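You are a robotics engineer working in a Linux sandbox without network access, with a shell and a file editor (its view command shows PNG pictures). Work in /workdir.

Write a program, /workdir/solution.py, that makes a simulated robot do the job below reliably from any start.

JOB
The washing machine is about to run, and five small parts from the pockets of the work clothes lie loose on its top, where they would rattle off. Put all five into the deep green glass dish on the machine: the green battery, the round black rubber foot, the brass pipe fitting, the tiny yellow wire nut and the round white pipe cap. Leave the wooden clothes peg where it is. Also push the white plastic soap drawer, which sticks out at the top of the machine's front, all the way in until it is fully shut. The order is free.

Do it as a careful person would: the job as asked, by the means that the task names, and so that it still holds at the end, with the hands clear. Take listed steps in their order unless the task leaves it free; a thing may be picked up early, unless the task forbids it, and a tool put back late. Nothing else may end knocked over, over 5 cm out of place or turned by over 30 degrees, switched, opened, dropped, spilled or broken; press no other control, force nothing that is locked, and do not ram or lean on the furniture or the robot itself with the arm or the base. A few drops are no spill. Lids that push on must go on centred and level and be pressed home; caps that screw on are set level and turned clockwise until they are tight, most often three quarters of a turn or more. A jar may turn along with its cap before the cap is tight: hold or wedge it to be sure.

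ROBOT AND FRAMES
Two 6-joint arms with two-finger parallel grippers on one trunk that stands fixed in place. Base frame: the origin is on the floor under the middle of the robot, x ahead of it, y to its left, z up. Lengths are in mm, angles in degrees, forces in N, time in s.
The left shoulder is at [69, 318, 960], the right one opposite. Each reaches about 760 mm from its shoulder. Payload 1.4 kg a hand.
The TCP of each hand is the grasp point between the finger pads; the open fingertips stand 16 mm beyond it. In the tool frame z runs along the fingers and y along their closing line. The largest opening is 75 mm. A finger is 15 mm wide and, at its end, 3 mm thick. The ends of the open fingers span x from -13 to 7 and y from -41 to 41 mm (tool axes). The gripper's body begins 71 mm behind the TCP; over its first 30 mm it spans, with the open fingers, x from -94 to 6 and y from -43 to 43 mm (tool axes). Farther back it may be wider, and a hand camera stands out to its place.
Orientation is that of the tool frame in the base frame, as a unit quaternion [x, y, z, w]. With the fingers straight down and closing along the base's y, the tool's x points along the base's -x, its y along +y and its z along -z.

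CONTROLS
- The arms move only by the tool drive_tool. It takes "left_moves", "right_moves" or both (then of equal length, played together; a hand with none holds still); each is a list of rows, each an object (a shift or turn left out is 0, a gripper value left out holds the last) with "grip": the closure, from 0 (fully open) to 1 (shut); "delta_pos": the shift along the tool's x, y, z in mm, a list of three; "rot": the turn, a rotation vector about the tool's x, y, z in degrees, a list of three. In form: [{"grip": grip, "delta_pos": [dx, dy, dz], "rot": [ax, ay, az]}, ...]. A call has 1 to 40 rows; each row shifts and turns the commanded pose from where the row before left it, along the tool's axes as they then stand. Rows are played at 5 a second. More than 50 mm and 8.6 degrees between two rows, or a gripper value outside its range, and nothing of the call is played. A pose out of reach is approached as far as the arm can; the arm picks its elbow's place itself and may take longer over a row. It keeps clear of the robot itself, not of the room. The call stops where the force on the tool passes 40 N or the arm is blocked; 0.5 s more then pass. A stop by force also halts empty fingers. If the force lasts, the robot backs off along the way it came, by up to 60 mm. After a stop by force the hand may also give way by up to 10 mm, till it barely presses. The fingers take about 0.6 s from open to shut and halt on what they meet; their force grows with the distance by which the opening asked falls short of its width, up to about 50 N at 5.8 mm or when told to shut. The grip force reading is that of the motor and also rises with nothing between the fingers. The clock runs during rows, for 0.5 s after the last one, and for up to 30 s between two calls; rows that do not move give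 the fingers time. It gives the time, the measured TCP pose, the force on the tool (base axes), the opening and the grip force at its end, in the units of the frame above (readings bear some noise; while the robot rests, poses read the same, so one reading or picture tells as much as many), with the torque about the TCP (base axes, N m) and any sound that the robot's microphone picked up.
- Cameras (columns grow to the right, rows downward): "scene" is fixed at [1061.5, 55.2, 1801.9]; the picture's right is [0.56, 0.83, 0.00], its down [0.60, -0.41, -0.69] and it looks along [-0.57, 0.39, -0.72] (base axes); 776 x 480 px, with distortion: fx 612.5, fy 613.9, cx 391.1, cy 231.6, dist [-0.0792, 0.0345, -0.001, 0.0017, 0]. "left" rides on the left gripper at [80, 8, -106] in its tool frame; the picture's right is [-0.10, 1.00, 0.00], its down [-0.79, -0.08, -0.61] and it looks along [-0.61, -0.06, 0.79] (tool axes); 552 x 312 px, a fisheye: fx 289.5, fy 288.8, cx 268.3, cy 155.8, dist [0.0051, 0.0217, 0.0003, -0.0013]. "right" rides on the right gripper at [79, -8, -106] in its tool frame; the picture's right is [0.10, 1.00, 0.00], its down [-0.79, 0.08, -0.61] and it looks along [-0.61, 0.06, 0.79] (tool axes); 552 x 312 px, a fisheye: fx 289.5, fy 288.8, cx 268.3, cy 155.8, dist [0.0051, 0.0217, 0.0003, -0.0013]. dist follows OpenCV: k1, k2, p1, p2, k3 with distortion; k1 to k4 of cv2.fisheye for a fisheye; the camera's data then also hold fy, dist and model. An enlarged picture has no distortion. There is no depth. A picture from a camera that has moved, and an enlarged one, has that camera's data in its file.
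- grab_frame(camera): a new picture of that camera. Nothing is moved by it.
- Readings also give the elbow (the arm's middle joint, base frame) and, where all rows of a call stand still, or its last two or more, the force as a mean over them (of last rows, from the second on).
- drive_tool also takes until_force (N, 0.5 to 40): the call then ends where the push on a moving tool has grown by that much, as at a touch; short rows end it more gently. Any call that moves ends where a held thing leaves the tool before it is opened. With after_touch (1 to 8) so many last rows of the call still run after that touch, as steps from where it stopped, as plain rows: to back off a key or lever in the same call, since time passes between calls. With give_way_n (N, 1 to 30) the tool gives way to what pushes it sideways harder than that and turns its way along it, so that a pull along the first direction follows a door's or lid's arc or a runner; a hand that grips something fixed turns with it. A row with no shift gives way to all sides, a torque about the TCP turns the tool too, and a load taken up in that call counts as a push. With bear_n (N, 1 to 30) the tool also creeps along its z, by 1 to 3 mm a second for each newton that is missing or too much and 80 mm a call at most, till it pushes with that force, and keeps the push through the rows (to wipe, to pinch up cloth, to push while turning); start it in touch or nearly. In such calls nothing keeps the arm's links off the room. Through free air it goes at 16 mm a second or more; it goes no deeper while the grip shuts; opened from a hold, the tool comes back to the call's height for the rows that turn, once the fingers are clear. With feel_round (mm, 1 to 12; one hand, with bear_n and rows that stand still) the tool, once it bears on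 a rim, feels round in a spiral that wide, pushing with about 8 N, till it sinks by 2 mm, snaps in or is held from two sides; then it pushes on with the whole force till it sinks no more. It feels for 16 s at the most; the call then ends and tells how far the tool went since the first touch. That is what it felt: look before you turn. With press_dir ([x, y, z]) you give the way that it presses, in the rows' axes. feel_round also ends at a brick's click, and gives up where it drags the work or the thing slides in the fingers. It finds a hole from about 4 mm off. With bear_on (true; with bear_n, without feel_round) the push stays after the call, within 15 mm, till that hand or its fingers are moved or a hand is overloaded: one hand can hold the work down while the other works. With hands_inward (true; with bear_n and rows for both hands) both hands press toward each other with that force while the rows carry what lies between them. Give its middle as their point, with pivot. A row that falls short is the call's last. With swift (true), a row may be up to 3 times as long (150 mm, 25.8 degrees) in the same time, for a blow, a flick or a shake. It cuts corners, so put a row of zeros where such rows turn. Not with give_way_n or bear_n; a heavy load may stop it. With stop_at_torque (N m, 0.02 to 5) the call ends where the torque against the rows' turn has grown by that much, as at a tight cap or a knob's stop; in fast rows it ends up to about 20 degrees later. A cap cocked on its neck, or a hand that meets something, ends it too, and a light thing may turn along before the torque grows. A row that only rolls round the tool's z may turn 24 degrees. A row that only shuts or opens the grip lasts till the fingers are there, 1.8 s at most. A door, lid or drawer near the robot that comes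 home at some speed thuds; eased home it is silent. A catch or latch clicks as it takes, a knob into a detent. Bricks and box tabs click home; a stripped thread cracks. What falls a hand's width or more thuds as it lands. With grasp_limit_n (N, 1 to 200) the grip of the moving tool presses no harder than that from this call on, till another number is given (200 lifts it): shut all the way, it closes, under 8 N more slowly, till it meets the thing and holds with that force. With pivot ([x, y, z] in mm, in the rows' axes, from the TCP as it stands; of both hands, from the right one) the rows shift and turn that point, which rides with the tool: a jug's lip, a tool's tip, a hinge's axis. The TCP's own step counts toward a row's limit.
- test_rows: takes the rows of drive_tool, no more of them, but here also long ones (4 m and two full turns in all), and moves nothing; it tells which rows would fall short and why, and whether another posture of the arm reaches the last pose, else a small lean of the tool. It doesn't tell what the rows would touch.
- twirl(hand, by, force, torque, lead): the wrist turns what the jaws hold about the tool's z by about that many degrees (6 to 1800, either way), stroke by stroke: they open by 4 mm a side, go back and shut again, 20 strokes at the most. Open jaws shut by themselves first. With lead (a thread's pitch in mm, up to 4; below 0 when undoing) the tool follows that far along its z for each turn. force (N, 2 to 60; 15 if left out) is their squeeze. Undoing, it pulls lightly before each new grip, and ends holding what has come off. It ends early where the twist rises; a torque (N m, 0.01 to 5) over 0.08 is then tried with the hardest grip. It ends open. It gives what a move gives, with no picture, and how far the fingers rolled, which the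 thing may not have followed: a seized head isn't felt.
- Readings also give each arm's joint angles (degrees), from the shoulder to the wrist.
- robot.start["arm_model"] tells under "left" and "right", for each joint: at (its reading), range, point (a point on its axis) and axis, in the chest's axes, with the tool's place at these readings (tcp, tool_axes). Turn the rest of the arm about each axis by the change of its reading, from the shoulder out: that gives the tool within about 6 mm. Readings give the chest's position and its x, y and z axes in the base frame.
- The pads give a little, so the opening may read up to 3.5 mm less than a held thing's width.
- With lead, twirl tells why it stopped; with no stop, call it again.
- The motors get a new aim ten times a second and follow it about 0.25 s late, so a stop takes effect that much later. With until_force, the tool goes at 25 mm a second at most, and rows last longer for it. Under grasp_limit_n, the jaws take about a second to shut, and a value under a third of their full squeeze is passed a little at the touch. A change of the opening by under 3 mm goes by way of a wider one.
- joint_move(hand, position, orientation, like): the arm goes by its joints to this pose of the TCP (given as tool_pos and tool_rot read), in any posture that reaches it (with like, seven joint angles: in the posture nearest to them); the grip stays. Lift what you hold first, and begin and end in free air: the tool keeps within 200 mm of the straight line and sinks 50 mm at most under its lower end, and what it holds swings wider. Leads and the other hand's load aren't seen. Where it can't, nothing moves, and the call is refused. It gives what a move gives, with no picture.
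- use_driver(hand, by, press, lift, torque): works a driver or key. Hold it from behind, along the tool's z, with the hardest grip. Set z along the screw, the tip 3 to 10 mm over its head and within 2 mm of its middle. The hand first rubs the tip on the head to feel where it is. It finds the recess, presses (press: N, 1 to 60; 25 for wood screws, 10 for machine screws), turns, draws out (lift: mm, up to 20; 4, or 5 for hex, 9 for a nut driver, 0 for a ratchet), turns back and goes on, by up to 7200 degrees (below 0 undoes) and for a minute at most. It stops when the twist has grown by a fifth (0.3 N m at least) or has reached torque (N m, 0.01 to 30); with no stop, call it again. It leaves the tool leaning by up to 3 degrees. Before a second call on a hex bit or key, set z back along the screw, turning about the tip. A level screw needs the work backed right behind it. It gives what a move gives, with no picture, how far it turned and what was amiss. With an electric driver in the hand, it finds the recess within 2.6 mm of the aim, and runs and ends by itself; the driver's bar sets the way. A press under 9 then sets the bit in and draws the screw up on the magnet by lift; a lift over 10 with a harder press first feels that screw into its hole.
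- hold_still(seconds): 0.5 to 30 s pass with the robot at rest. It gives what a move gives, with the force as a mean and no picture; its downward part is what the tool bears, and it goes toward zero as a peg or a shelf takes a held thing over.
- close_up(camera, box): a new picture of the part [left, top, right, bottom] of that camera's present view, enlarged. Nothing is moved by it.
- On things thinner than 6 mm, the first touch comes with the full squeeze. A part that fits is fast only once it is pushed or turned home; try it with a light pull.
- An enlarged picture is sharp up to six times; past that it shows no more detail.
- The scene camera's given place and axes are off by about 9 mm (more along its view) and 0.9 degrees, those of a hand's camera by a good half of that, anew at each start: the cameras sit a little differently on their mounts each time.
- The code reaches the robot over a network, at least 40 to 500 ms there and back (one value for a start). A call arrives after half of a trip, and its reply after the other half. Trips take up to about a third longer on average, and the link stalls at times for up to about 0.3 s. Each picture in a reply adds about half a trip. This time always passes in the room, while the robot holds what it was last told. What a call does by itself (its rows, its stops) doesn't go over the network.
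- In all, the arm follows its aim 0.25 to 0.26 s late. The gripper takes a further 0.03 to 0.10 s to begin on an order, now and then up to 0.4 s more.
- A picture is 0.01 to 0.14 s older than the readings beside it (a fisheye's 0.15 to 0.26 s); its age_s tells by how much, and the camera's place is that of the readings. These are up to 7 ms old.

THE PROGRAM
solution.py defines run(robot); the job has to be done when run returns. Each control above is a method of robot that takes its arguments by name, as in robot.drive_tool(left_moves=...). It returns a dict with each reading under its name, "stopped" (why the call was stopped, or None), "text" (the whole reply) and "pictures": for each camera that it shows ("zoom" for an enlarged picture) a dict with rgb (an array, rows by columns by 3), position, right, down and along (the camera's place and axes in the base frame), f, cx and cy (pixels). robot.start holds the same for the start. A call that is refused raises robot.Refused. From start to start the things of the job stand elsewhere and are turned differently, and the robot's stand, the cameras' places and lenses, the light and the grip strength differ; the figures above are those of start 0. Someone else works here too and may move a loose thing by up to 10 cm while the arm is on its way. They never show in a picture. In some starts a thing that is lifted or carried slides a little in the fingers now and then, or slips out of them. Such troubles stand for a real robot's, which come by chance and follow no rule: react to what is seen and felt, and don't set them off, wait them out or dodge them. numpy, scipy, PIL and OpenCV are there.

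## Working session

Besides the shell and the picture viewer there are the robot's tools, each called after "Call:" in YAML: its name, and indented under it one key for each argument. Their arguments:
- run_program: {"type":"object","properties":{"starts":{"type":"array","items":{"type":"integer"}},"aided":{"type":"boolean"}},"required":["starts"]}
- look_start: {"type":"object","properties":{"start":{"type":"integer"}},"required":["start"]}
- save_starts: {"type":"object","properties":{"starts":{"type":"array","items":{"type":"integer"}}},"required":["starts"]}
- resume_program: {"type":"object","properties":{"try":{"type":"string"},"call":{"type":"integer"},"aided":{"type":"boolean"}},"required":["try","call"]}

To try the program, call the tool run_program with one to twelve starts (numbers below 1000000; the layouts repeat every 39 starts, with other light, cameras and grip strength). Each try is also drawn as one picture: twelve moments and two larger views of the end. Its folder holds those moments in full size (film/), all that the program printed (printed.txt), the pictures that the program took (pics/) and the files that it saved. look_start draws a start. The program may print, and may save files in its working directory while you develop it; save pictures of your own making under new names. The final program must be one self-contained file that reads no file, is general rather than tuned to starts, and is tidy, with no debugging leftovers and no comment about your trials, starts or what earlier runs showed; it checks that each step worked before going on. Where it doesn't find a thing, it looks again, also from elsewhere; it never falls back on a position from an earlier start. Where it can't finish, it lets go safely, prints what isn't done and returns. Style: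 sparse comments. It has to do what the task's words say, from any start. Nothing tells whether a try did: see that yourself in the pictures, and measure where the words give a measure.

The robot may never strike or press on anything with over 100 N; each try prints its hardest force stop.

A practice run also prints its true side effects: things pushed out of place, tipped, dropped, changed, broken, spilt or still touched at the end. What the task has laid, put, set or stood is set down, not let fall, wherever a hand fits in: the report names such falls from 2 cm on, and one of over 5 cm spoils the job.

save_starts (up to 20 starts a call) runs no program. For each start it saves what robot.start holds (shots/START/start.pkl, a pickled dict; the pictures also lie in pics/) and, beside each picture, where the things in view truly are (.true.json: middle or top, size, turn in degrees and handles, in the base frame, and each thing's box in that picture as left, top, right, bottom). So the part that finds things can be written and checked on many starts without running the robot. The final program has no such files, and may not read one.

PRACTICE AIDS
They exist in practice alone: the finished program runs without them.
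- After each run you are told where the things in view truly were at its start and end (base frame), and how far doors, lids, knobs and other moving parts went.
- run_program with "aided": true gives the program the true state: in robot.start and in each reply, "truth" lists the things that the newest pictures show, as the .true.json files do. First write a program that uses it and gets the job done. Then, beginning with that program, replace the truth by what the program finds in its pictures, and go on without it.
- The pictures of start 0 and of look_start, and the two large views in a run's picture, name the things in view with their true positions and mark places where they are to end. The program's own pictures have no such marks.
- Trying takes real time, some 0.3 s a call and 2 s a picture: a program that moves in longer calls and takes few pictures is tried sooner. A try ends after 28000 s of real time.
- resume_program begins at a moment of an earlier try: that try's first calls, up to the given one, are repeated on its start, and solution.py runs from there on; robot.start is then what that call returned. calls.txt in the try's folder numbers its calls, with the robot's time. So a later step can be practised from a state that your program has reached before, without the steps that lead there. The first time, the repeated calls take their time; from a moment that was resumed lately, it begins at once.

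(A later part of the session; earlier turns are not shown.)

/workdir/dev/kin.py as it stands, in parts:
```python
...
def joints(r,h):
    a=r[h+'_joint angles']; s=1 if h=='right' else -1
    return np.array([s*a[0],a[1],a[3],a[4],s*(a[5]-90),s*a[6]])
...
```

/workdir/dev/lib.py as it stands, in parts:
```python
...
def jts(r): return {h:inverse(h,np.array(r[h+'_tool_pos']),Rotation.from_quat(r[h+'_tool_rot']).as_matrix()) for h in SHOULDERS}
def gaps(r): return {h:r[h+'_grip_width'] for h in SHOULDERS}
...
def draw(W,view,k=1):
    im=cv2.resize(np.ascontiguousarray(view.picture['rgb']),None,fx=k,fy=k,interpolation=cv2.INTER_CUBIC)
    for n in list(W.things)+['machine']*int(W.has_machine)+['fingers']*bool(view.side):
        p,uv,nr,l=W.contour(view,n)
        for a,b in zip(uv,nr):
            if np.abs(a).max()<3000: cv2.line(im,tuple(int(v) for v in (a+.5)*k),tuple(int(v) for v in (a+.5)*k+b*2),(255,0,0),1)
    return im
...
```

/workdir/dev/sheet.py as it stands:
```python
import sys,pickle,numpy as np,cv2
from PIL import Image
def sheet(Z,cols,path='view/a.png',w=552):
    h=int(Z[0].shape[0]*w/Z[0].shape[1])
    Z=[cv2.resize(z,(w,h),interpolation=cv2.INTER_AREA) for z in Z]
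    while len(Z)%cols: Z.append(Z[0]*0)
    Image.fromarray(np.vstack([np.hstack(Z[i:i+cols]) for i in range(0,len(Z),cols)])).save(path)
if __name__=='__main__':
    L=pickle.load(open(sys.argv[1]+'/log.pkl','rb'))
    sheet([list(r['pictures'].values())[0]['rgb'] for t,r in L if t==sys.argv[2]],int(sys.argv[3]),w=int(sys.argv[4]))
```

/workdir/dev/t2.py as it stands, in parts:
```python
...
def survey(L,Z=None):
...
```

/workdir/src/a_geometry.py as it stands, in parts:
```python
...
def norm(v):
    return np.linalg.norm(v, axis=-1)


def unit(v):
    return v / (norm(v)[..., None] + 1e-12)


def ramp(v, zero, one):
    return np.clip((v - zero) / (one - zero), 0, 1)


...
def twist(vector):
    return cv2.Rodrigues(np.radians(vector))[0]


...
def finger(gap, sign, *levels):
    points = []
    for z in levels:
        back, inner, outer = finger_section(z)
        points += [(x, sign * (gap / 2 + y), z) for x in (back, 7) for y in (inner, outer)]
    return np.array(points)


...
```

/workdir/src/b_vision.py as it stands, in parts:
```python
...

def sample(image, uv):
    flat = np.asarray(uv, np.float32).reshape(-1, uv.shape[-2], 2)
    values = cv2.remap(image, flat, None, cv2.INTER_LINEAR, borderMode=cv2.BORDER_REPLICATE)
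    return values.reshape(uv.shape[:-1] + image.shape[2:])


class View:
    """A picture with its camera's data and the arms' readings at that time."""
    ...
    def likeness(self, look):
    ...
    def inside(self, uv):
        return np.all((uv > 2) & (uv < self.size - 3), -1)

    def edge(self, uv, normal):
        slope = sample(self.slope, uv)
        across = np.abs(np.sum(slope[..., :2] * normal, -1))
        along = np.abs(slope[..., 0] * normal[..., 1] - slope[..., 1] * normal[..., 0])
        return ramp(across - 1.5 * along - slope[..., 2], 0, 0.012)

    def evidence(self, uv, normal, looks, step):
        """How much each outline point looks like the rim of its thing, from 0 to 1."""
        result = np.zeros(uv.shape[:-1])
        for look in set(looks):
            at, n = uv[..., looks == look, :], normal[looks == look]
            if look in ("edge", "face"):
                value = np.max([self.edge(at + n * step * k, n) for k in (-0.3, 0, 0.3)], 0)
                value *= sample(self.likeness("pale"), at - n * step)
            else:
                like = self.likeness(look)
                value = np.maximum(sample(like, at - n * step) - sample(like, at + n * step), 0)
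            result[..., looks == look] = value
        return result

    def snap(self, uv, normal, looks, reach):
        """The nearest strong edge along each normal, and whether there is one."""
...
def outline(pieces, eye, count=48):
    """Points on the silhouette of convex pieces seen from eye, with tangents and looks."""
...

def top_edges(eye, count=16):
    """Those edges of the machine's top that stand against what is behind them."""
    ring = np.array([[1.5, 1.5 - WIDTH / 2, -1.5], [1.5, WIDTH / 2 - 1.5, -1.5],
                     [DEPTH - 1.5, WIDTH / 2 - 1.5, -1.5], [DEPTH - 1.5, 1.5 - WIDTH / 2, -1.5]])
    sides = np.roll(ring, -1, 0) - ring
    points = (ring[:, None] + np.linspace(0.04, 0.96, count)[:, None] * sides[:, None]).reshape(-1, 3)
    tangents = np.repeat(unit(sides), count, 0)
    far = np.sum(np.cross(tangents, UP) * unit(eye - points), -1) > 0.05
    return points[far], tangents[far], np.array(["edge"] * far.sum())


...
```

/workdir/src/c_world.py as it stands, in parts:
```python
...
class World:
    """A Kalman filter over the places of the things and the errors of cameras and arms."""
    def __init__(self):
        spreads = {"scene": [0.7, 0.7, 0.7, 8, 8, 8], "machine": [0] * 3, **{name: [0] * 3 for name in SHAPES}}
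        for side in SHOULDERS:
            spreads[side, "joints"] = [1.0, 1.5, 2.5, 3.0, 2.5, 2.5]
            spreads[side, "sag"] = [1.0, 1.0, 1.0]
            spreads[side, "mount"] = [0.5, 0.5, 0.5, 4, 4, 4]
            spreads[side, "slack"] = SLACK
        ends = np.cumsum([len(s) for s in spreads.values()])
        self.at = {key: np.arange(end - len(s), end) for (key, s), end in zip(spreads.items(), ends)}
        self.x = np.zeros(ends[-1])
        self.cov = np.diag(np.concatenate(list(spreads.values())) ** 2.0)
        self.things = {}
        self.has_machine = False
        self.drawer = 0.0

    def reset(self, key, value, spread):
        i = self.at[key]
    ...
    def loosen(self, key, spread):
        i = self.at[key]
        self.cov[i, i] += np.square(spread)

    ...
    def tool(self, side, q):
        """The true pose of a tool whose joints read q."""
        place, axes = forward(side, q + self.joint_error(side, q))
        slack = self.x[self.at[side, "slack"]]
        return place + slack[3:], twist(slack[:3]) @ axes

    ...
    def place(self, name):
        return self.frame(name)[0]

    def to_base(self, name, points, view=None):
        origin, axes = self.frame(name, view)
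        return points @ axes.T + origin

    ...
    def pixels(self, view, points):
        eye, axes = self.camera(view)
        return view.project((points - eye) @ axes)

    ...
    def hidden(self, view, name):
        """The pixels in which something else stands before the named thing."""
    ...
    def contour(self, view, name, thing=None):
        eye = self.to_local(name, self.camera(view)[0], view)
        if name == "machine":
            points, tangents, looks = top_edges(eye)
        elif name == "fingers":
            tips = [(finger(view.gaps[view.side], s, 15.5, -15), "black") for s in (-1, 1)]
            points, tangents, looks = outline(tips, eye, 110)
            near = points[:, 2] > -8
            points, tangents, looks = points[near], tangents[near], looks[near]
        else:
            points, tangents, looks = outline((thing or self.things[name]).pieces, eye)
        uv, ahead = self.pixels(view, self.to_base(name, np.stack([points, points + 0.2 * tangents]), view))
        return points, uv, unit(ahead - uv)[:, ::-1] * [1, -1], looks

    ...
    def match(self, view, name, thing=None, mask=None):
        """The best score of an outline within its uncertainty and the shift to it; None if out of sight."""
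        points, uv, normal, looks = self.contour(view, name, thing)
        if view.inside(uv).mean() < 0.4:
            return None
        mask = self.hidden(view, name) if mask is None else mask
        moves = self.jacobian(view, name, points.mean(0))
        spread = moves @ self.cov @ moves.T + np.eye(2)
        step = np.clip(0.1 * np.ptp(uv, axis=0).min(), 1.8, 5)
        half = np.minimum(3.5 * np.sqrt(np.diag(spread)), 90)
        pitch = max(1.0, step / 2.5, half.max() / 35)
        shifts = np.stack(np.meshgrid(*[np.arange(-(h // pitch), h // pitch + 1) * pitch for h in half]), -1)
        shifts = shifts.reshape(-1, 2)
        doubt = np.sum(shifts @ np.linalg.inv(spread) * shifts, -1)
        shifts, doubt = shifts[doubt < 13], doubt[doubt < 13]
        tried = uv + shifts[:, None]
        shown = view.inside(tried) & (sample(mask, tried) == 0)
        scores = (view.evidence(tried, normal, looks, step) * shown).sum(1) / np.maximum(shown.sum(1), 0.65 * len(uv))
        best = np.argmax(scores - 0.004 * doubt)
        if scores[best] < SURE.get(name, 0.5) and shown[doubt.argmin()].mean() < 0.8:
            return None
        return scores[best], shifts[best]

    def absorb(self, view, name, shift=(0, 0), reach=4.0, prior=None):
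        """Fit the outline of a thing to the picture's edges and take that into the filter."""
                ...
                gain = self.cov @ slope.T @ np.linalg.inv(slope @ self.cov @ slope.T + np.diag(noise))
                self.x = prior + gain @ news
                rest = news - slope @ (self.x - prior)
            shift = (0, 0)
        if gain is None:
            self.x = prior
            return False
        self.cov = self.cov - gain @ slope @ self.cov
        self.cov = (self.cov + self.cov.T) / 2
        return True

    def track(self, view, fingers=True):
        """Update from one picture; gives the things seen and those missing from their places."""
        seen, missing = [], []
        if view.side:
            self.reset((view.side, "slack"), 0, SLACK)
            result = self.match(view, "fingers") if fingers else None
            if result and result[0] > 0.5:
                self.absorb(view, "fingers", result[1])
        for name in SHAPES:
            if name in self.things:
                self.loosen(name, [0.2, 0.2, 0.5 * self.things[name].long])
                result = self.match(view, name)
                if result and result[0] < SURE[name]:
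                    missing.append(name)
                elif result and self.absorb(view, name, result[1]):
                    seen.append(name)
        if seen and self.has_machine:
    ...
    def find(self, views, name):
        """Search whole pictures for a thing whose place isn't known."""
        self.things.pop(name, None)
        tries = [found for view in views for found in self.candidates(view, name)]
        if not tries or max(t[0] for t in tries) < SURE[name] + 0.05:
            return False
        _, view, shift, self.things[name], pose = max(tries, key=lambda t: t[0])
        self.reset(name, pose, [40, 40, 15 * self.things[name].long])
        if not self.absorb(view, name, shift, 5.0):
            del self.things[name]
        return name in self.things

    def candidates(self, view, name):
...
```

View /workdir/view/a.png

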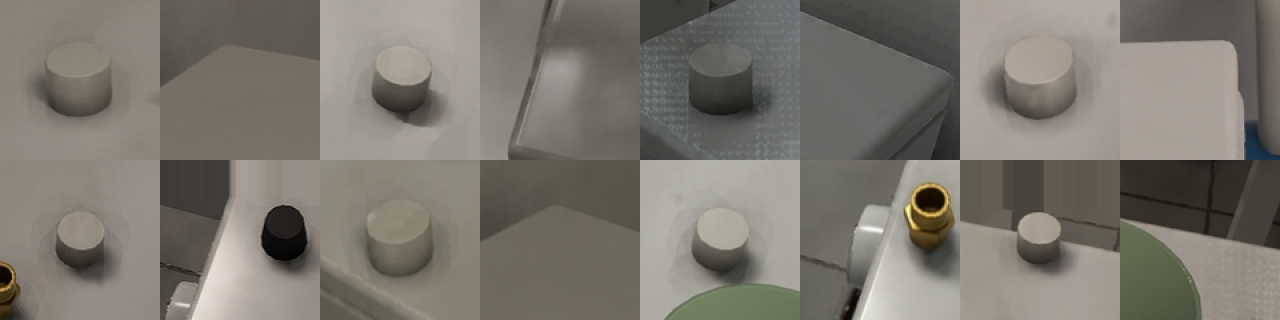

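```bash
cd /workdir && sed -i 's/if view.inside(uv).mean() < 0.4:/if len(uv) < 8 or view.inside(uv).mean() < 0.4:/' src/c_world.py && python dev/t2.py 1 0 2 4 5 8 14 | tail -2 && python dev/t2.py | cut -c1-250
```

```text
r 0.1s [ 482.4 -637.8 1042.6] di [] d [ 1.3  1.5 -0.3] [ 3.4 -1.1 -0.8] sl [ 0.2  0.3 -0.1  1.6  0.5  1.3]
   dis(-3,5) fit(-2,5) nut(-2,4) foo(-2,5) batL(-3,5) cap(-3,4) peg(-3,5) [ 4.8 -4.3 -0.2] [[-0.9, 1.4, -1.3, 1.6, -2.7, 2.0], [-0.4, -0.5, -0.2], [-0.4, -0.3, 0.3, 1.6, -3.0, 0.2]] [ 0.  -0.5  0.6 -4.1 -8.4 -5.4]
runs/010_start1 5.7s dis(-14,15) fit(-13,17) nut(-11,16) foo(-14,18) batL(-15,18) cap(-11,16) peg(-16,17) [-5.3  8.3 -0.8]
r 0.2s [ 241.7 -590.6 1018.1] difibape ['cap'] d [ 1.7  7.7 -0.3] [ 3.2 -2.4 -1.7] sl [-0.1 -0.1  0.2  1.   0.3  0.5]
r 0.3s [ 240.7 -591.3  959. ] difinufobape ['cap'] d [0.3 7.4 0.2] [ 3.3 -2.2 -1.8] sl [ 0.  -0.   0.2  0.1  0.3  0.3]
r 0.2s [ 355.  -566.5 1020.8] difibape ['cap'] d [-1.4  5.6  0.5] [ 3.3 -1.2 -1.9] sl [-0.4 -0.  -0.   1.3  0.5  0.9]
r 0.2s [ 354.9 -566.9  957.7] difibape ['cap'] d [-1.2  4.6 -0.2] [ 3.5 -1.1 -2.1] sl [-0.2  0.  -0.2  1.   0.2  0. ]
r 0.2s [ 355.8 -568.1  928.8] difinubape ['cap'] d [-0.9  5.   0.8] [ 3.6 -1.1 -1.8] sl [-0.1  0.1 -0.   0.7  0.9  1.1]
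   dis(-3,5) fit(-2,5) nut(-2,4) foo(-2,5) batL(-3,5) cap(-3,4) peg(-3,5) [ 4.8 -4.3 -0.2] [[-0.9, 1.4, -1.3, 1.6, -2.7, 2.0], [-0.4, -0.5, -0.2], [-0.4, -0.3, 0.3, 1.6, -3.0, 0.2]] [ 0.  -0.5  0.6 -4.1 -8.4 -5.4]
runs/010_start12 5.5s dis(-1,-15) fit(2,-11) nut(2,-12) foo(-1,-13) batL(-1,-10) cap(1,-14) peg(-4,-11) [  6.  -10.4  -0.7]
r 0.2s [ 113.9 -552.4 1021.4] difinufoba ['cap'] d [-1.1 10.6 -4.1] [ 2.8 -0.3 -0.8] sl [-0.6 -0.2 -0.1 -0.4 -1.   1. ]
r 0.2s [ 114.6 -551.7  928.4] finufoba ['cap'] d [-0.7 11.7 -3.1] [ 3.2 -0.3 -0.6] sl [-0.3 -0.1  0.1  0.3 -0.1  0.7]
r 0.3s [ 212.6 -544.9 1019.9] dinufobape ['cap'] d [-3.5  8.9 -2.6] [ 2.5  0.8 -0.8] sl [-0.7 -0.1 -0.1  0.8 -0.3  1.2]
r 0.2s [ 214.9 -548.   962.7] nufope ['cap'] d [-3.5  9.7 -1.4] [ 2.9  0.9 -0.6] sl [-0.2 -0.   0.   0.7  0.7  2.1]
r 0.2s [ 215.4 -548.5  929.5] finufo ['cap'] d [-3.   9.1 -1.8] [ 2.9  0.8 -0.7] sl [-0.3 -0.1  0.   1.2  0.5  1.5]
   dis(-8,4) fit(-9,4) nut(-8,4) foo(-9,4) batL(-9,4) cap(-8,4) peg(-9,5) [-5.2  3.4 -0.4] [[-0.2, 0.8, -0.3, 2.8, -0.6, 0.9], [0.1, -0.6, -0.1], [-0.2, -0.2, -0.2, 5.4, 4.6, -1.0]] [ 0.4  0.5  0.5 -1.4  6.1 -1.8]
runs/010_start19 6.5s dis(-2,19) fit(-1,17) nut(-1,17) foo(-0,18) batL(-1,18) cap(-2,16) peg(-0,18) [ 6.4 27.5  0.2]
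   dis(-15,11) fit(-13,10) nut(-13,9) foo(-12,10) batL(-15,11) cap(-14,9) peg(-14,11) [-9.1 18.8  0.3] [[-0.1, -1.0, 0.2, 2.5, -2.7, 4.6], [0.9, -0.3, -0.8], [0.4, -0.8, 0.3, 1.5, 1.5, 0.4]] [-0.3  0.1  0.5 -2.9 -7.   3.7]
runs/010_start24 5.3s dis(-1,-7) fit(-2,-7) nut(-1,-6) foo(-1,-8) batL(-4,-8) cap(-1,-6) peg(-2,-8) [ 7.8  2.  -0.5]
   dis(2,-7) fit(1,-7) nut(2,-6) foo(2,-8) batL(0,-7) cap(2,-6) peg(1,-7) [10.9  0.  -0.1] [[0.1, -0.0, -0.1, -0.6, 1.7, -2.2], [-0.0, -0.1, 0.1], [-0.1, -0.1, -0.2, 9.4, 0.4, -5.6]] [-0.6 -0.3 -0.   1.1 -0.1 10.2]
runs/010_start26 5.3s dis(2,1) fit(5,4) nut(4,2) foo(3,5) batL(9,2) cap(7,2) peg(-3,2) [ 6.8  5.2 -1.8]
l 0.2s [610.8 -54.5 932.6] difinufocape ['battery'] d [-1.7 12.8 -9. ] [3.1 1.6 0.6] sl [ 0.1 -0.   0.4  0.8 -0.6  0.1]
l 0.2s [614.3  19.5 971.2] difinufope ['battery'] d [-6.4  9.9 -7.1] [3.1 2.  0.5] sl [ 0.1 -0.   0.2  0.8 -1.4  0.7]
l 0.2s [614.7  19.4 932.4] difinufocape ['battery'] d [-6.9 10.8 -6.6] [3.2 2.1 0.6] sl [ 0.1  0.   0.2  0.9 -0.6  0.3]
r 0.2s [ 588.  -319.2  930.6] dinufo ['battery'] d [-6.8  5.4  8.1] [-2.6  0.3  3.2] sl [-0.2 -0.1  0.1 -0.7  0.  -0.6]
   dis(-7,11) fit(-7,10) nut(-8,10) foo(-7,9) batL(9,6) cap(-8,10) peg(-8,12) [-1.7 13.1 -0.1] [[2.0, -0.0, -0.8, 1.6, 2.2, -1.8], [-0.2, -0.3, 0.0], [-0.1, -0.5, 0.0, 3.9, 4.3, -4.3]] [ 0.9  1.5  1.2  5.5 -3.1  3.6]
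runs/010_start33 5.8s dis(11,3) fit(10,3) nut(9,3) foo(10,2) batL(-5,6) cap(9,5) peg(11,2) [ 15.2 -10.5   0.5]
   dis(2,1) fit(3,0) nut(5,2) foo(3,1) batL(-11,9) cap(4,1) peg(1,1) [10.2 -7.  -0.2] [[0.7, -0.8, -0.5, -1.3, 1.7, 3.9], [0.0, 0.8, 1.5], [0.3, -0.1, -0.0, 6.7, -0.7, 0.3]] [ 0.1  0.7 -0.6  2.9 -3.3 -0.4]
runs/010_start5 5.5s dis(11,-2) fit(10,-2) nut(12,-1) foo(9,0) batL(9,-2) cap(14,-3) peg(9,-3) [11.6  0.9 -0.9]
r 0.1s [ 594.   -67.8 1028. ] dipe ['cap'] d [-9.7  8.4  5.3] [-1.  -0.1 -0.5] sl [-0.2 -0.1  0.1 -0.5  1.1  0.8]
r 0.2s [592.  -68.3 985.2] dinubape ['cap'] d [-9.4  9.2  5.2] [-1.  -0.2 -0.8] sl [-0.1 -0.  -0.2 -0.7  1.1  0.4]
r 0.1s [637.7 -32.5 983.4] dipe ['cap'] d [-10.7   9.5   3.9] [-0.8 -0.1 -0.8] sl [-0.3 -0.2 -0.  -1.1 -0.2 -0.7]
   dis(-12,9) fit(-12,6) nut(-13,7) foo(-9,7) batL(-10,9) cap(-14,8) peg(-10,9) [-11.7   5.1   0.7] [[1.7, -0.9, 0.4, 0.7, 2.2, 1.1], [-0.1, 0.2, 0.3], [0.4, -0.8, 0.2, 4.7, -5.6, -0.1]] [-0.9 -0.5  1.7 -8.7 15.2  3.1]
runs/010_start7 5.6s dis(-13,-5) fit(-12,-8) nut(-16,-8) foo(-12,-10) batL(-14,-10) cap(-18,-8) peg(-9,-8) [-13.3 -12.9   1.2]
   dis(-10,6) fit(-8,4) nut(-10,5) foo(-8,2) batL(-9,4) cap(-11,6) peg(-8,4) [-6.8  2.6  0.5] [[1.1, 0.0, -0.2, 2.4, 1.3, -4.5], [0.0, 0.0, 0.1], [-0.1, -0.2, -0.1, 6.3, 3.1, -1.8]] [ 0.4 -0.5 -0.6 -5.9  7.4 -8.3]
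```

View /workdir/view/a.png

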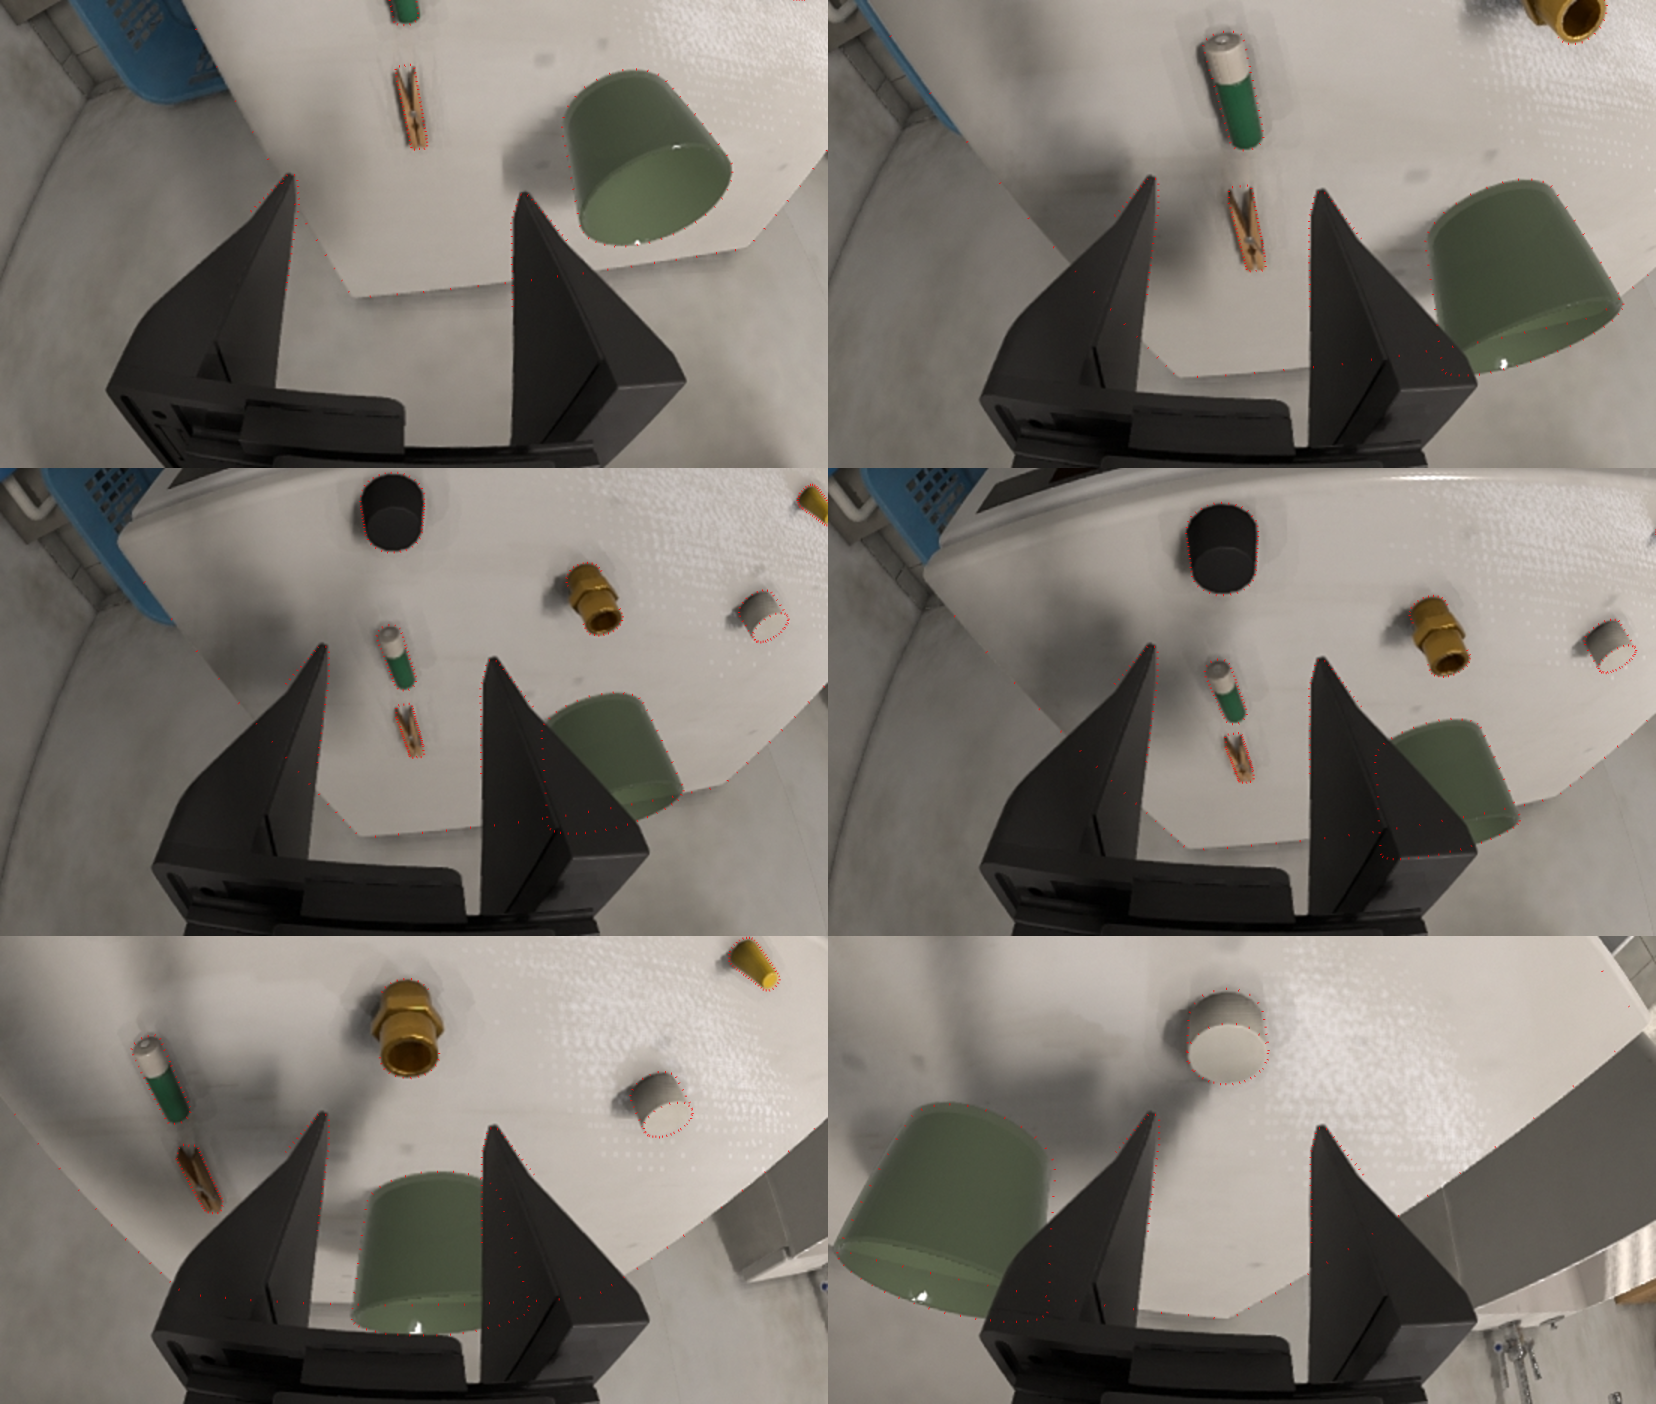

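```bash
cd /workdir && cat > dev/t4.py <<'E'
exec(open('/workdir/dev/lib.py').read())
Z=[];M=[];acc={}
for s in range(40):
    if not os.path.exists(f'shots/{s}/start.pkl'): continue
    r=pickle.load(open(f'shots/{s}/start.pkl','rb'))
    for h in SHOULDERS:
        W=World(); v=View(r['pictures'][h],h,jts(r),gaps(r))
        m=W.match(v,'fingers')
        if m and m[0]>0.6 and W.absorb(v,'fingers',m[1]):
            e=W.x[W.at[h,'mount']]; tip=np.array([2,0,16.]); d=e[3:]+twist(e[:3])@(tip-v.mount[0])-(tip-v.mount[0])
            M.append([*d,*e,m[0]])
            if len(Z)<12 and m[0]>0.85:
                im=draw(W,v,6); uv=W.pixels(v,W.to_base('fingers',np.array([2,38*(-1)**len(Z),2]),v)); Z.append(cv2.getRectSubPix(im,(400,400),tuple(map(float,uv*6))))
M=np.array(M); print(len(M)); print(M.mean(0),M.std(0)); print(v.mount)
sheet(Z[:4],4,w=400)
E
python dev/t4.py
```

```text
41
[ 3.6  0.2 -0.2  0.  -0.  -0.   3.7  0.2 -0.2  0.7] [3.5 2.7 3.2 0.1 0.1 0.1 3.4 2.4 3.2 0.1]
(array([  79.5,   -7.1, -105.6]), array([[ 0.1, -0.8, -0.6],
       [ 1. ,  0.1,  0.1],
       [-0. , -0.6,  0.8]]))
```

View /workdir/view/a.png

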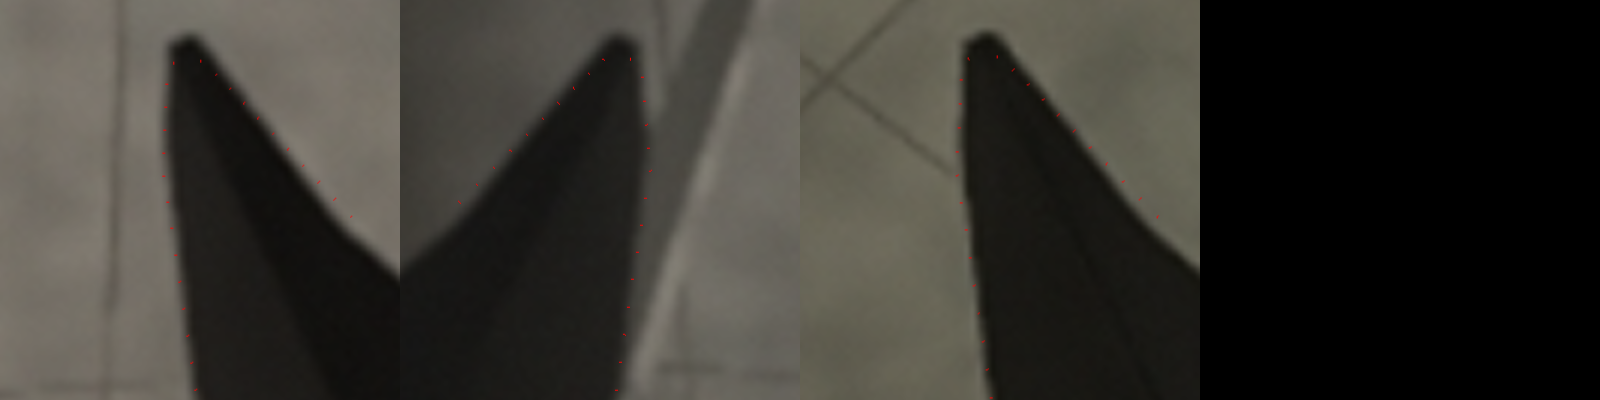

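```bash
cd /workdir && python - <<'E'
s=open('src/b_vision.py').read()
s=s.replace("""            else:
                like = self.likeness(look)
                value = np.maximum(""","""            elif look == "finger":
                inner, outer = sample(self.value, at - n * step), sample(self.value, at + n * step)
                value = ramp(outer / (inner + 0.02), 1.2, 1.7) * ramp(inner, 0.7, 0.5)
            else:
                like = self.likeness(look)
                value = np.maximum(""")
s=s.replace('''def top_edges(''','''def finger_edges(gap):
    """The outline of both fingertips as a hand's camera sees them."""
    points, tangents = [], []
    for sign in (-1, 1):
        line = (FINGER_OUTLINE + [0, gap / 2, 0]) * [1, sign, 1]
        for a, b, count in zip(line, line[1:], (6, 6, 3, 6)):
            points += [a + (b - a) * t for t in np.linspace(0.2, 0.85, count)]
            tangents += [-sign * unit(b - a)] * count
    return np.array(points), np.array(tangents), np.array(["finger"] * len(points))


def top_edges(''')
s=s.replace("""def sample(""","""FINGER_OUTLINE = np.array([[7, 9, -8], [7, 2.6, 16], [7, 0, 16], [-2, 0, 16], [-25, 1.4, -8]])


def sample(""").replace("0.38)}\n\n\nFINGER","0.38)}\nFINGER")
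open('src/b_vision.py','w').write(s)
s=open('src/c_world.py').read()
a=s.index('            tips = [(finger('); b=s.index('        else:\n            points, tangents, looks = outline((thing')
s=s[:a]+'            points, tangents, looks = finger_edges(view.gaps[view.side])\n'+s[b:]
s=s.replace("scores = (view.evidence(tried, normal, looks, step) * shown).sum(1) / np.maximum(shown.sum(1), 0.65 * len(uv))","scores = np.where(shown, view.evidence(tried, normal, looks, step), 0.25).mean(1)")
open('src/c_world.py','w').write(s)
E
cat > dev/t4.py <<'E'
exec(open('/workdir/dev/lib.py').read())
V=[]
for s in range(40):
    if not os.path.exists(f'shots/{s}/start.pkl'): continue
    r=pickle.load(open(f'shots/{s}/start.pkl','rb'))
    V+=[View(r['pictures'][h],h,jts(r),gaps(r)) for h in SHOULDERS]
W=World(); p,uv,n,l=W.contour(V[0],'fingers'); print(uv[8],n[8])
Z=[];M=[];RS=[]
for v in V:
    h=v.side; W=World()
    m=W.match(v,'fingers')
    if m and m[0]>0.5 and W.absorb(v,'fingers',m[1]):
        e=W.x[W.at[h,'mount']]; tip=np.array([2,0,16.]); d=e[3:]+twist(e[:3])@(tip-v.mount[0])-(tip-v.mount[0])
        M.append([*d,m[0]])
        p,uv,n,l=W.contour(v,'fingers'); f,g=v.snap(uv,n,l,3.); RS.append(np.where(g,((f-uv)*n).sum(1),np.nan))
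        if len(Z)<4 and m[0]>0.8:
            im=draw(W,v,6); uv=W.pixels(v,W.to_base('fingers',np.array([2,38*(-1)**len(Z),2]),v)); Z.append(cv2.getRectSubPix(im,(300,300),tuple(map(float,uv*6))))
M=np.array(M); print(len(M),len(V)); print(M.mean(0),M.std(0)); print(np.nanmedian(RS,0).reshape(2,-1))
sheet(Z[:4],4,w=300)
E
python dev/t4.py
```

```text
[192.8 129.4] [-0.1 -1. ]
74 78
[ 2.5  0.2 -1.2  0.8] [3.6 3.  3.6 0.2]
[[-1.  -0.7 -0.2  0.2  0.6  1.   0.4  0.2  0.  -0.  -0.2 -0.2 -1.1 -1.  -1.  -0.   0.2  0.4  0.7  0.7  0.5]
 [-1.2 -0.8 -0.3  0.1  0.5  0.8  0.4  0.3  0.1 -0.1 -0.2 -0.4 -0.9 -1.  -1.  -0.1  0.2  0.4  0.7  0.7  0.5]]
```

```bash
cd /workdir && sed -i 's/^FINGER_OUTLINE.*/FINGER_OUTLINE = np.array([[5.2, 7.4, -8], [5.4, 2.8, 16], [5, 0, 16], [-3.8, -0.3, 16], [-27, 0.3, -8]])/' src/b_vision.py && python dev/t4.py && python dev/t2.py | cut -c1-250
```

```text
[193.4 132.3] [ 0. -1.]
75 78
[ 0.   0.2 -0.3  0.8] [3.7 3.1 3.4 0.2]
[[-0.2 -0.2 -0.1 -0.1 -0.1  0.   0.1  0.3  0.3  0.1 -0.  -0.1 -0.2 -0.4 -0.6  0.1  0.1  0.1  0.2 -0.  -0.3]
 [-0.3 -0.3 -0.2 -0.2 -0.1 -0.1  0.1  0.2  0.3  0.2 -0.  -0.1 -0.2 -0.4 -0.6 -0.   0.1  0.1  0.2 -0.1 -0.4]]
runs/010_start1 5.7s dis(-15,15) fit(-13,17) nut(-12,16) foo(-15,18) batL(-15,18) cap(-12,16) peg(-16,17) [-5.5  7.9 -0.8]
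r 0.2s [ 241.7 -590.6 1018.1] difibape ['cap'] d [ 1.7  7.4 -0. ] [ 2.8 -2.2 -1.5] sl [-0.1 -0.1  0.2  1.1  0.4  0.6]
r 0.3s [ 240.7 -591.3  959. ] difinufobape ['cap'] d [0.3 6.8 0.4] [ 2.9 -2.2 -1.6] sl [ 0.  -0.1  0.2  0.1  0.3  0.4]
r 0.2s [ 355.  -566.5 1020.8] difibape ['cap'] d [-1.8  4.9  0.7] [ 2.8 -1.3 -1.7] sl [-0.5 -0.  -0.   0.5  0.1  0.8]
r 0.2s [ 354.9 -566.9  957.7] difinubape ['cap'] d [-1.5  4.6  0.8] [ 3.1 -1.1 -1.9] sl [-0.1  0.1 -0.1  0.5  0.3  0.7]
r 0.3s [ 355.8 -568.1  928.8] difinubape ['cap'] d [-1.4  4.6  0.9] [ 3.1 -1.2 -1.8] sl [-0.1  0.1 -0.1  0.3  0.5  0.9]
   dis(-2,3) fit(-0,4) nut(-1,3) foo(-0,3) batL(-1,4) cap(-1,3) peg(-2,4) [ 5.8 -5.7 -0.1] [[-0.9, 0.2, -0.5, 1.1, -2.5, 1.9], [0.2, -0.2, -0.2], [-0.6, 0.0, 0.3, -2.7, -3.1, 1.1]] [ 0.  -0.5  0.6 -3.7 -9.1 -5.4]
runs/010_start12 5.3s dis(-1,-15) fit(2,-11) nut(2,-12) foo(-1,-13) batL(-1,-10) cap(1,-14) peg(-4,-11) [  6.  -10.4  -0.7]
r 0.2s [ 113.9 -552.4 1021.4] difinufoba ['cap'] d [-2.3 13.  -2.9] [ 2.7 -0.2 -0.8] sl [-0.6 -0.3  0.  -0.6 -1.   1. ]
r 0.2s [ 212.6 -544.9 1019.9] dinufobape ['cap'] d [-5.2 10.9 -2.1] [ 2.3  0.7 -0.8] sl [-0.6 -0.3 -0.1  0.8 -0.6  1.2]
r 0.2s [ 214.9 -548.   962.7] nufope ['cap'] d [-5.3 11.7 -1.3] [ 2.6  0.8 -0.6] sl [-0.3 -0.2  0.   0.6  0.4  1.8]
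r 0.2s [ 215.4 -548.5  929.5] finufo ['cap'] d [-4.9 11.4 -1.8] [ 2.6  0.6 -0.6] sl [-0.3 -0.3  0.1  0.9  0.6  1.1]
   dis(-8,3) fit(-9,2) nut(-8,2) foo(-9,2) batL(-10,2) cap(-8,2) peg(-9,2) [-4.1  1.4 -0.4] [[-0.2, -0.5, 0.4, 2.6, -0.4, 0.8], [1.0, -0.4, -0.2], [-0.3, 0.2, -0.1, 0.7, 4.6, -0.9]] [ 0.5  0.3  0.5 -5.5  3.2 -3.8]
runs/010_start19 6.7s dis(-2,18) fit(-1,17) nut(-1,17) foo(-1,18) batL(-1,18) cap(-2,16) peg(-1,17) [ 6.2 27.2  0.2]
   dis(-11,12) fit(-9,11) nut(-9,10) foo(-9,11) batL(-11,12) cap(-10,10) peg(-11,12) [-5.5 19.7  0.2] [[0.1, -1.3, 0.5, 2.1, -2.3, 4.7], [1.0, 0.0, -0.5], [0.1, -0.7, 0.3, -2.9, 0.7, 0.5]] [-0.3  0.1  0.4 -0.4 -6.   3.3]
runs/010_start24 5.6s dis(-1,-7) fit(-2,-7) nut(-1,-6) foo(-1,-8) batL(-4,-8) cap(-1,-6) peg(-2,-8) [ 7.7  2.  -0.5]
   dis(5,-3) fit(4,-4) nut(5,-3) foo(5,-4) batL(3,-3) cap(4,-3) peg(3,-3) [13.2  3.2  0. ] [[0.2, -0.4, 0.1, -0.8, 1.5, -2.2], [0.3, 0.2, -0.0], [0.1, -0.1, -0.2, 5.5, 0.7, -4.8]] [-0.6 -0.2  0.1  2.9  1.5 10.3]
runs/010_start26 6.4s dis(2,1) fit(5,4) nut(4,2) foo(3,5) batL(9,2) cap(7,2) peg(-3,2) [ 6.9  5.1 -1.8]
l 0.3s [610.8 -54.5 932.6] difinufocape ['battery'] d [ -1.8  12.6 -11.6] [3.  1.8 0.6] sl [ 0.1 -0.1  0.4  0.8 -0.7  0.2]
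l 0.3s [614.3  19.5 971.2] difinufope ['battery'] d [-6.1  9.8 -9.6] [2.9 2.  0.6] sl [ 0.1 -0.1  0.2  0.5 -1.5  0.8]
l 0.3s [614.7  19.4 932.4] difinufocape ['battery'] d [-6.6 10.9 -8.9] [2.9 2.1 0.7] sl [ 0.1  0.   0.2  0.8 -0.7  0.6]
r 0.2s [ 588.  -319.2  930.6] dinufo ['battery'] d [-5.7  4.6  4. ] [-2.6  0.5  3.2] sl [-0.1 -0.1  0.1 -0.6 -0.  -0.5]
   dis(-4,9) fit(-5,8) nut(-5,8) foo(-5,8) batL(11,4) cap(-5,9) peg(-5,10) [ 1.2 11.3 -0.2] [[1.7, -0.3, -0.1, 0.8, 2.2, -2.0], [-0.0, -0.1, -0.1], [-0.3, -0.5, 0.0, 0.5, 3.8, -5.4]] [ 0.9  1.5  1.2  7.9 -5.   3.7]
runs/010_start33 6.7s dis(9,3) fit(8,4) nut(8,3) foo(9,3) batL(7,2) cap(8,5) peg(9,3) [14.8 -8.9  0.3]
   dis(5,1) fit(6,1) nut(7,2) foo(5,1) batL(5,3) cap(6,1) peg(4,1) [12.5 -7.4 -0.2] [[0.7, -1.5, 0.1, -1.5, 1.7, 3.8], [0.4, 0.9, 1.1], [0.4, -0.1, 0.0, 2.9, -0.5, 1.2]] [ 0.1  0.7 -0.6  4.4 -2.9 -0.6]
runs/010_start5 7.0s dis(10,-4) fit(10,-3) nut(11,-4) foo(8,-2) batL(8,-5) cap(12,-6) peg(8,-6) [10.3 -3.6 -0.9]
r 0.2s [ 594.   -67.8 1028. ] dipe ['cap'] d [-9.1  5.9  3.2] [-1.  -0.1 -0.9] sl [-0.2 -0.2  0.1 -0.4  0.8  0.3]
r 0.2s [592.  -68.3 985.2] dinubape ['cap'] d [-9.1  6.3  3.1] [-1.1 -0.2 -1.2] sl [-0.1 -0.1 -0.1 -0.6  0.7  0.1]
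r 0.2s [637.7 -32.5 983.4] dipe ['cap'] d [-9.9  6.5  1.2] [-0.8 -0.  -1.3] sl [-0.2 -0.2 -0.  -0.8 -0.3 -1. ]
   dis(-8,7) fit(-8,5) nut(-9,5) foo(-6,5) batL(-7,7) cap(-11,5) peg(-7,7) [-8.2  2.5  0.7] [[1.5, -1.6, 1.1, 0.2, 2.4, 1.2], [0.2, 0.6, 0.1], [0.1, -0.7, 0.0, 0.5, -6.3, 0.4]] [-1.1 -0.6  1.7 -5.5 15.1  4.5]
runs/010_start7 7.2s dis(-13,-5) fit(-12,-8) nut(-16,-8) foo(-12,-10) batL(-14,-10) cap(-18,-8) peg(-9,-8) [-13.4 -12.9   1.2]
   dis(-8,5) fit(-6,3) nut(-8,4) foo(-6,2) batL(-7,3) cap(-9,5) peg(-6,3) [-4.8  1.8  0.5] [[1.0, -0.7, 0.3, 2.1, 1.1, -4.5], [0.5, 0.3, 0.2], [0.1, -0.1, -0.2, 2.3, 3.5, -1.4]] [ 0.4 -0.5 -0.7 -4.1  6.7 -8.1]
```

```bash
cd /workdir && cat > dev/t5.py <<'E'
__name__='x'
exec(open('/workdir/dev/t2.py').read())
L=pickle.load(open('runs/010_start26/log.pkl','rb'))
W,T=survey(L); Z=[]
for t,r in L:
    if t=='go': last=r
    if t=='tile':
        v=View(r['pictures']['zoom'],None,jts(last),gaps(last)); uv=W.pixels(v,W.place('battery'))
        if v.inside(uv):
            Z.append(cv2.getRectSubPix(draw(W,v,3),(400,400),tuple(map(float,uv*3))))
            import copy; W2=copy.deepcopy(W); W2.things.pop('battery')
            print(sorted([(round(float(c[0]),2),c[4][2]) for c in W2.candidates(v,'battery')])[::-1][:6],T['battery']['yaw'])
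sheet(Z,len(Z),w=400)
E
python dev/t5.py
```

```text
[(0.83, 330), (0.82, 150), (0.71, 165), (0.65, 345), (0.45, 315), (0.42, 135)] 157.0
```

View /workdir/view/a.png

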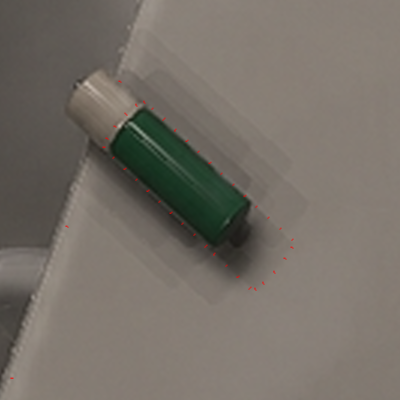

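```bash
cd /workdir && python - <<'E'
s=open('src/b_vision.py').read()
s=s.replace("def edge(self, uv, normal):","def edge(self, uv, normal, full=0.012):").replace("slope[..., 2], 0, 0.012)","slope[..., 2], 0, full)")
open('src/b_vision.py','w').write(s)
s=open('src/c_world.py').read()
s=s.replace("""        self.cov = (self.cov + self.cov.T) / 2
        return True
""","""        self.cov = (self.cov + self.cov.T) / 2
        if name == "battery":
            self.check_battery_ends(view, mask)
        return True

    def check_battery_ends(self, view, mask):
        \"\"\"The grey end is faint, so every picture votes on which side of the green sleeve it lies.\"\"\"
        i, support = self.at["battery"], []
        poses = self.x[i], np.r_[self.to_base("battery", np.array([-14.5, 0, 0]))[:2], self.x[i][2] + 180]
        for pose in poses:
            self.x[i] = pose
            _, uv, normal, looks = self.contour(view, "battery")
            edge = np.max([view.edge(uv + k * normal, normal, 0.04) for k in (-1, 0, 1)], 0)
            edge = np.where(view.inside(uv) & (sample(mask, uv) == 0), edge, 0.25)[looks == "edge"]
            support.append(edge.sum() / max(len(edge), 1))
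        self.battery_votes += support[0] - support[1]
        self.x[i] = poses[int(self.battery_votes < 0)]
        self.battery_votes = abs(self.battery_votes)
""")
s=s.replace("        self.drawer = 0.0\n","        self.drawer = 0.0\n        self.battery_votes = 0.0\n")
s=s.replace("""        self.things.pop(name, None)
        tries = [found""","""        self.things.pop(name, None)
        self.battery_votes *= name != "battery"
        tries = [found""")
open('src/c_world.py','w').write(s)
E
python dev/t2.py 26 | cut -c1-150 | sed -n '1p;$p'
cat > dev/t6.py <<'E'
__name__='x'
exec(open('/workdir/dev/t2.py').read())
import copy,collections
S=collections.defaultdict(list); N=collections.defaultdict(list); rng=np.random.default_rng(0); Z=[]
for d in sorted(glob.glob('runs/010_start*')):
    L=pickle.load(open(d+'/log.pkl','rb')); W,T=survey(L)
    for tag,r in L:
        if tag=='hand':
            h=r['hand']; v=View(r['pictures'][h],h,jts(r['last']),gaps(r['last'])); W.track(v); p=W.tool(h,v.joints[h])[0]
            for n in W.things:
                if norm((W.place(n)-p)[:2])<(30 if n not in('dish','peg') else 250):
                    uv=W.contour(v,n)[1]
                    if len(uv)<8 or (v.inside(uv)&(sample(W.hidden(v,n),uv)==0)).mean()<0.85: continue
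                    m=W.match(v,n)
                    if m: S[n].append(m[0])
                    if m and m[0]<0.55: Z.append(cv2.getRectSubPix(draw(W,v,2),(240,240),tuple(map(float,uv.mean(0)*2))))
                    x=W.x.copy(); c=W.cov.copy(); a=rng.uniform(0,6.3); W.x[W.at[n][:2]]+=np.array([np.cos(a),np.sin(a)])*rng.uniform(20,45); W.loosen(n,[2,2,0]); m=W.match(v,n); W.x=x; W.cov=c
                    if m: N[n].append(m[0])
for n in S: print(n,len(S[n]),np.percentile(S[n],[0,10,50])*100,len(N[n]),np.percentile(N[n],[50,90,100])*100)
sheet(Z[:16],8,w=200)
E
python dev/t6.py
```

```text
runs/010_start26 6.1s dis(1,1) fit(5,4) nut(4,2) foo(3,5) batL(-4,8) cap(6,2) peg(-3,2) [ 6.5  4.9 -1.8]
   dis(-5,7) fit(-5,6) nut(-6,6) foo(-5,6) batL(-4,7) cap(-5,6) peg(-6,8) [ 0.3  8.7 -0.2] [[1.6, -0.6, 0.9, 0.6, 2.2, -1.9], [-0.2, -0.3, -0.2], [-0.
dish 17 [65.4 72.1 84.7] 15 [30.5 53.3 83.6]
peg 34 [63.9 67.9 74.6] 30 [ 0.  62.9 74.9]
battery 10 [74.3 78.1 85.3] 7 [11.1 18.7 26.1]
foot 10 [ 98.7  99.7 100. ] 8 [ 4.9 31.9 36.9]
fitting 9 [91.  92.4 94.9] 8 [ 3.2 11.1 14.4]
nut 11 [81.6 86.1 95. ] 9 [0.  7.3 7.3]
cap 10 [62.6 66.3 82.5] 9 [11.4 22.1 30.1]Traceback (most recent call last):
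  File "/workdir/dev/t6.py", line 20, in <module>
    sheet(Z[:16],8,w=200)
    ~~~~~^^^^^^^^^^^^^^^^
  File "/workdir/dev/sheet.py", line 4, in sheet
    h=int(Z[0].shape[0]*w/Z[0].shape[1])
          ~^^^
IndexError: list index out of range
```

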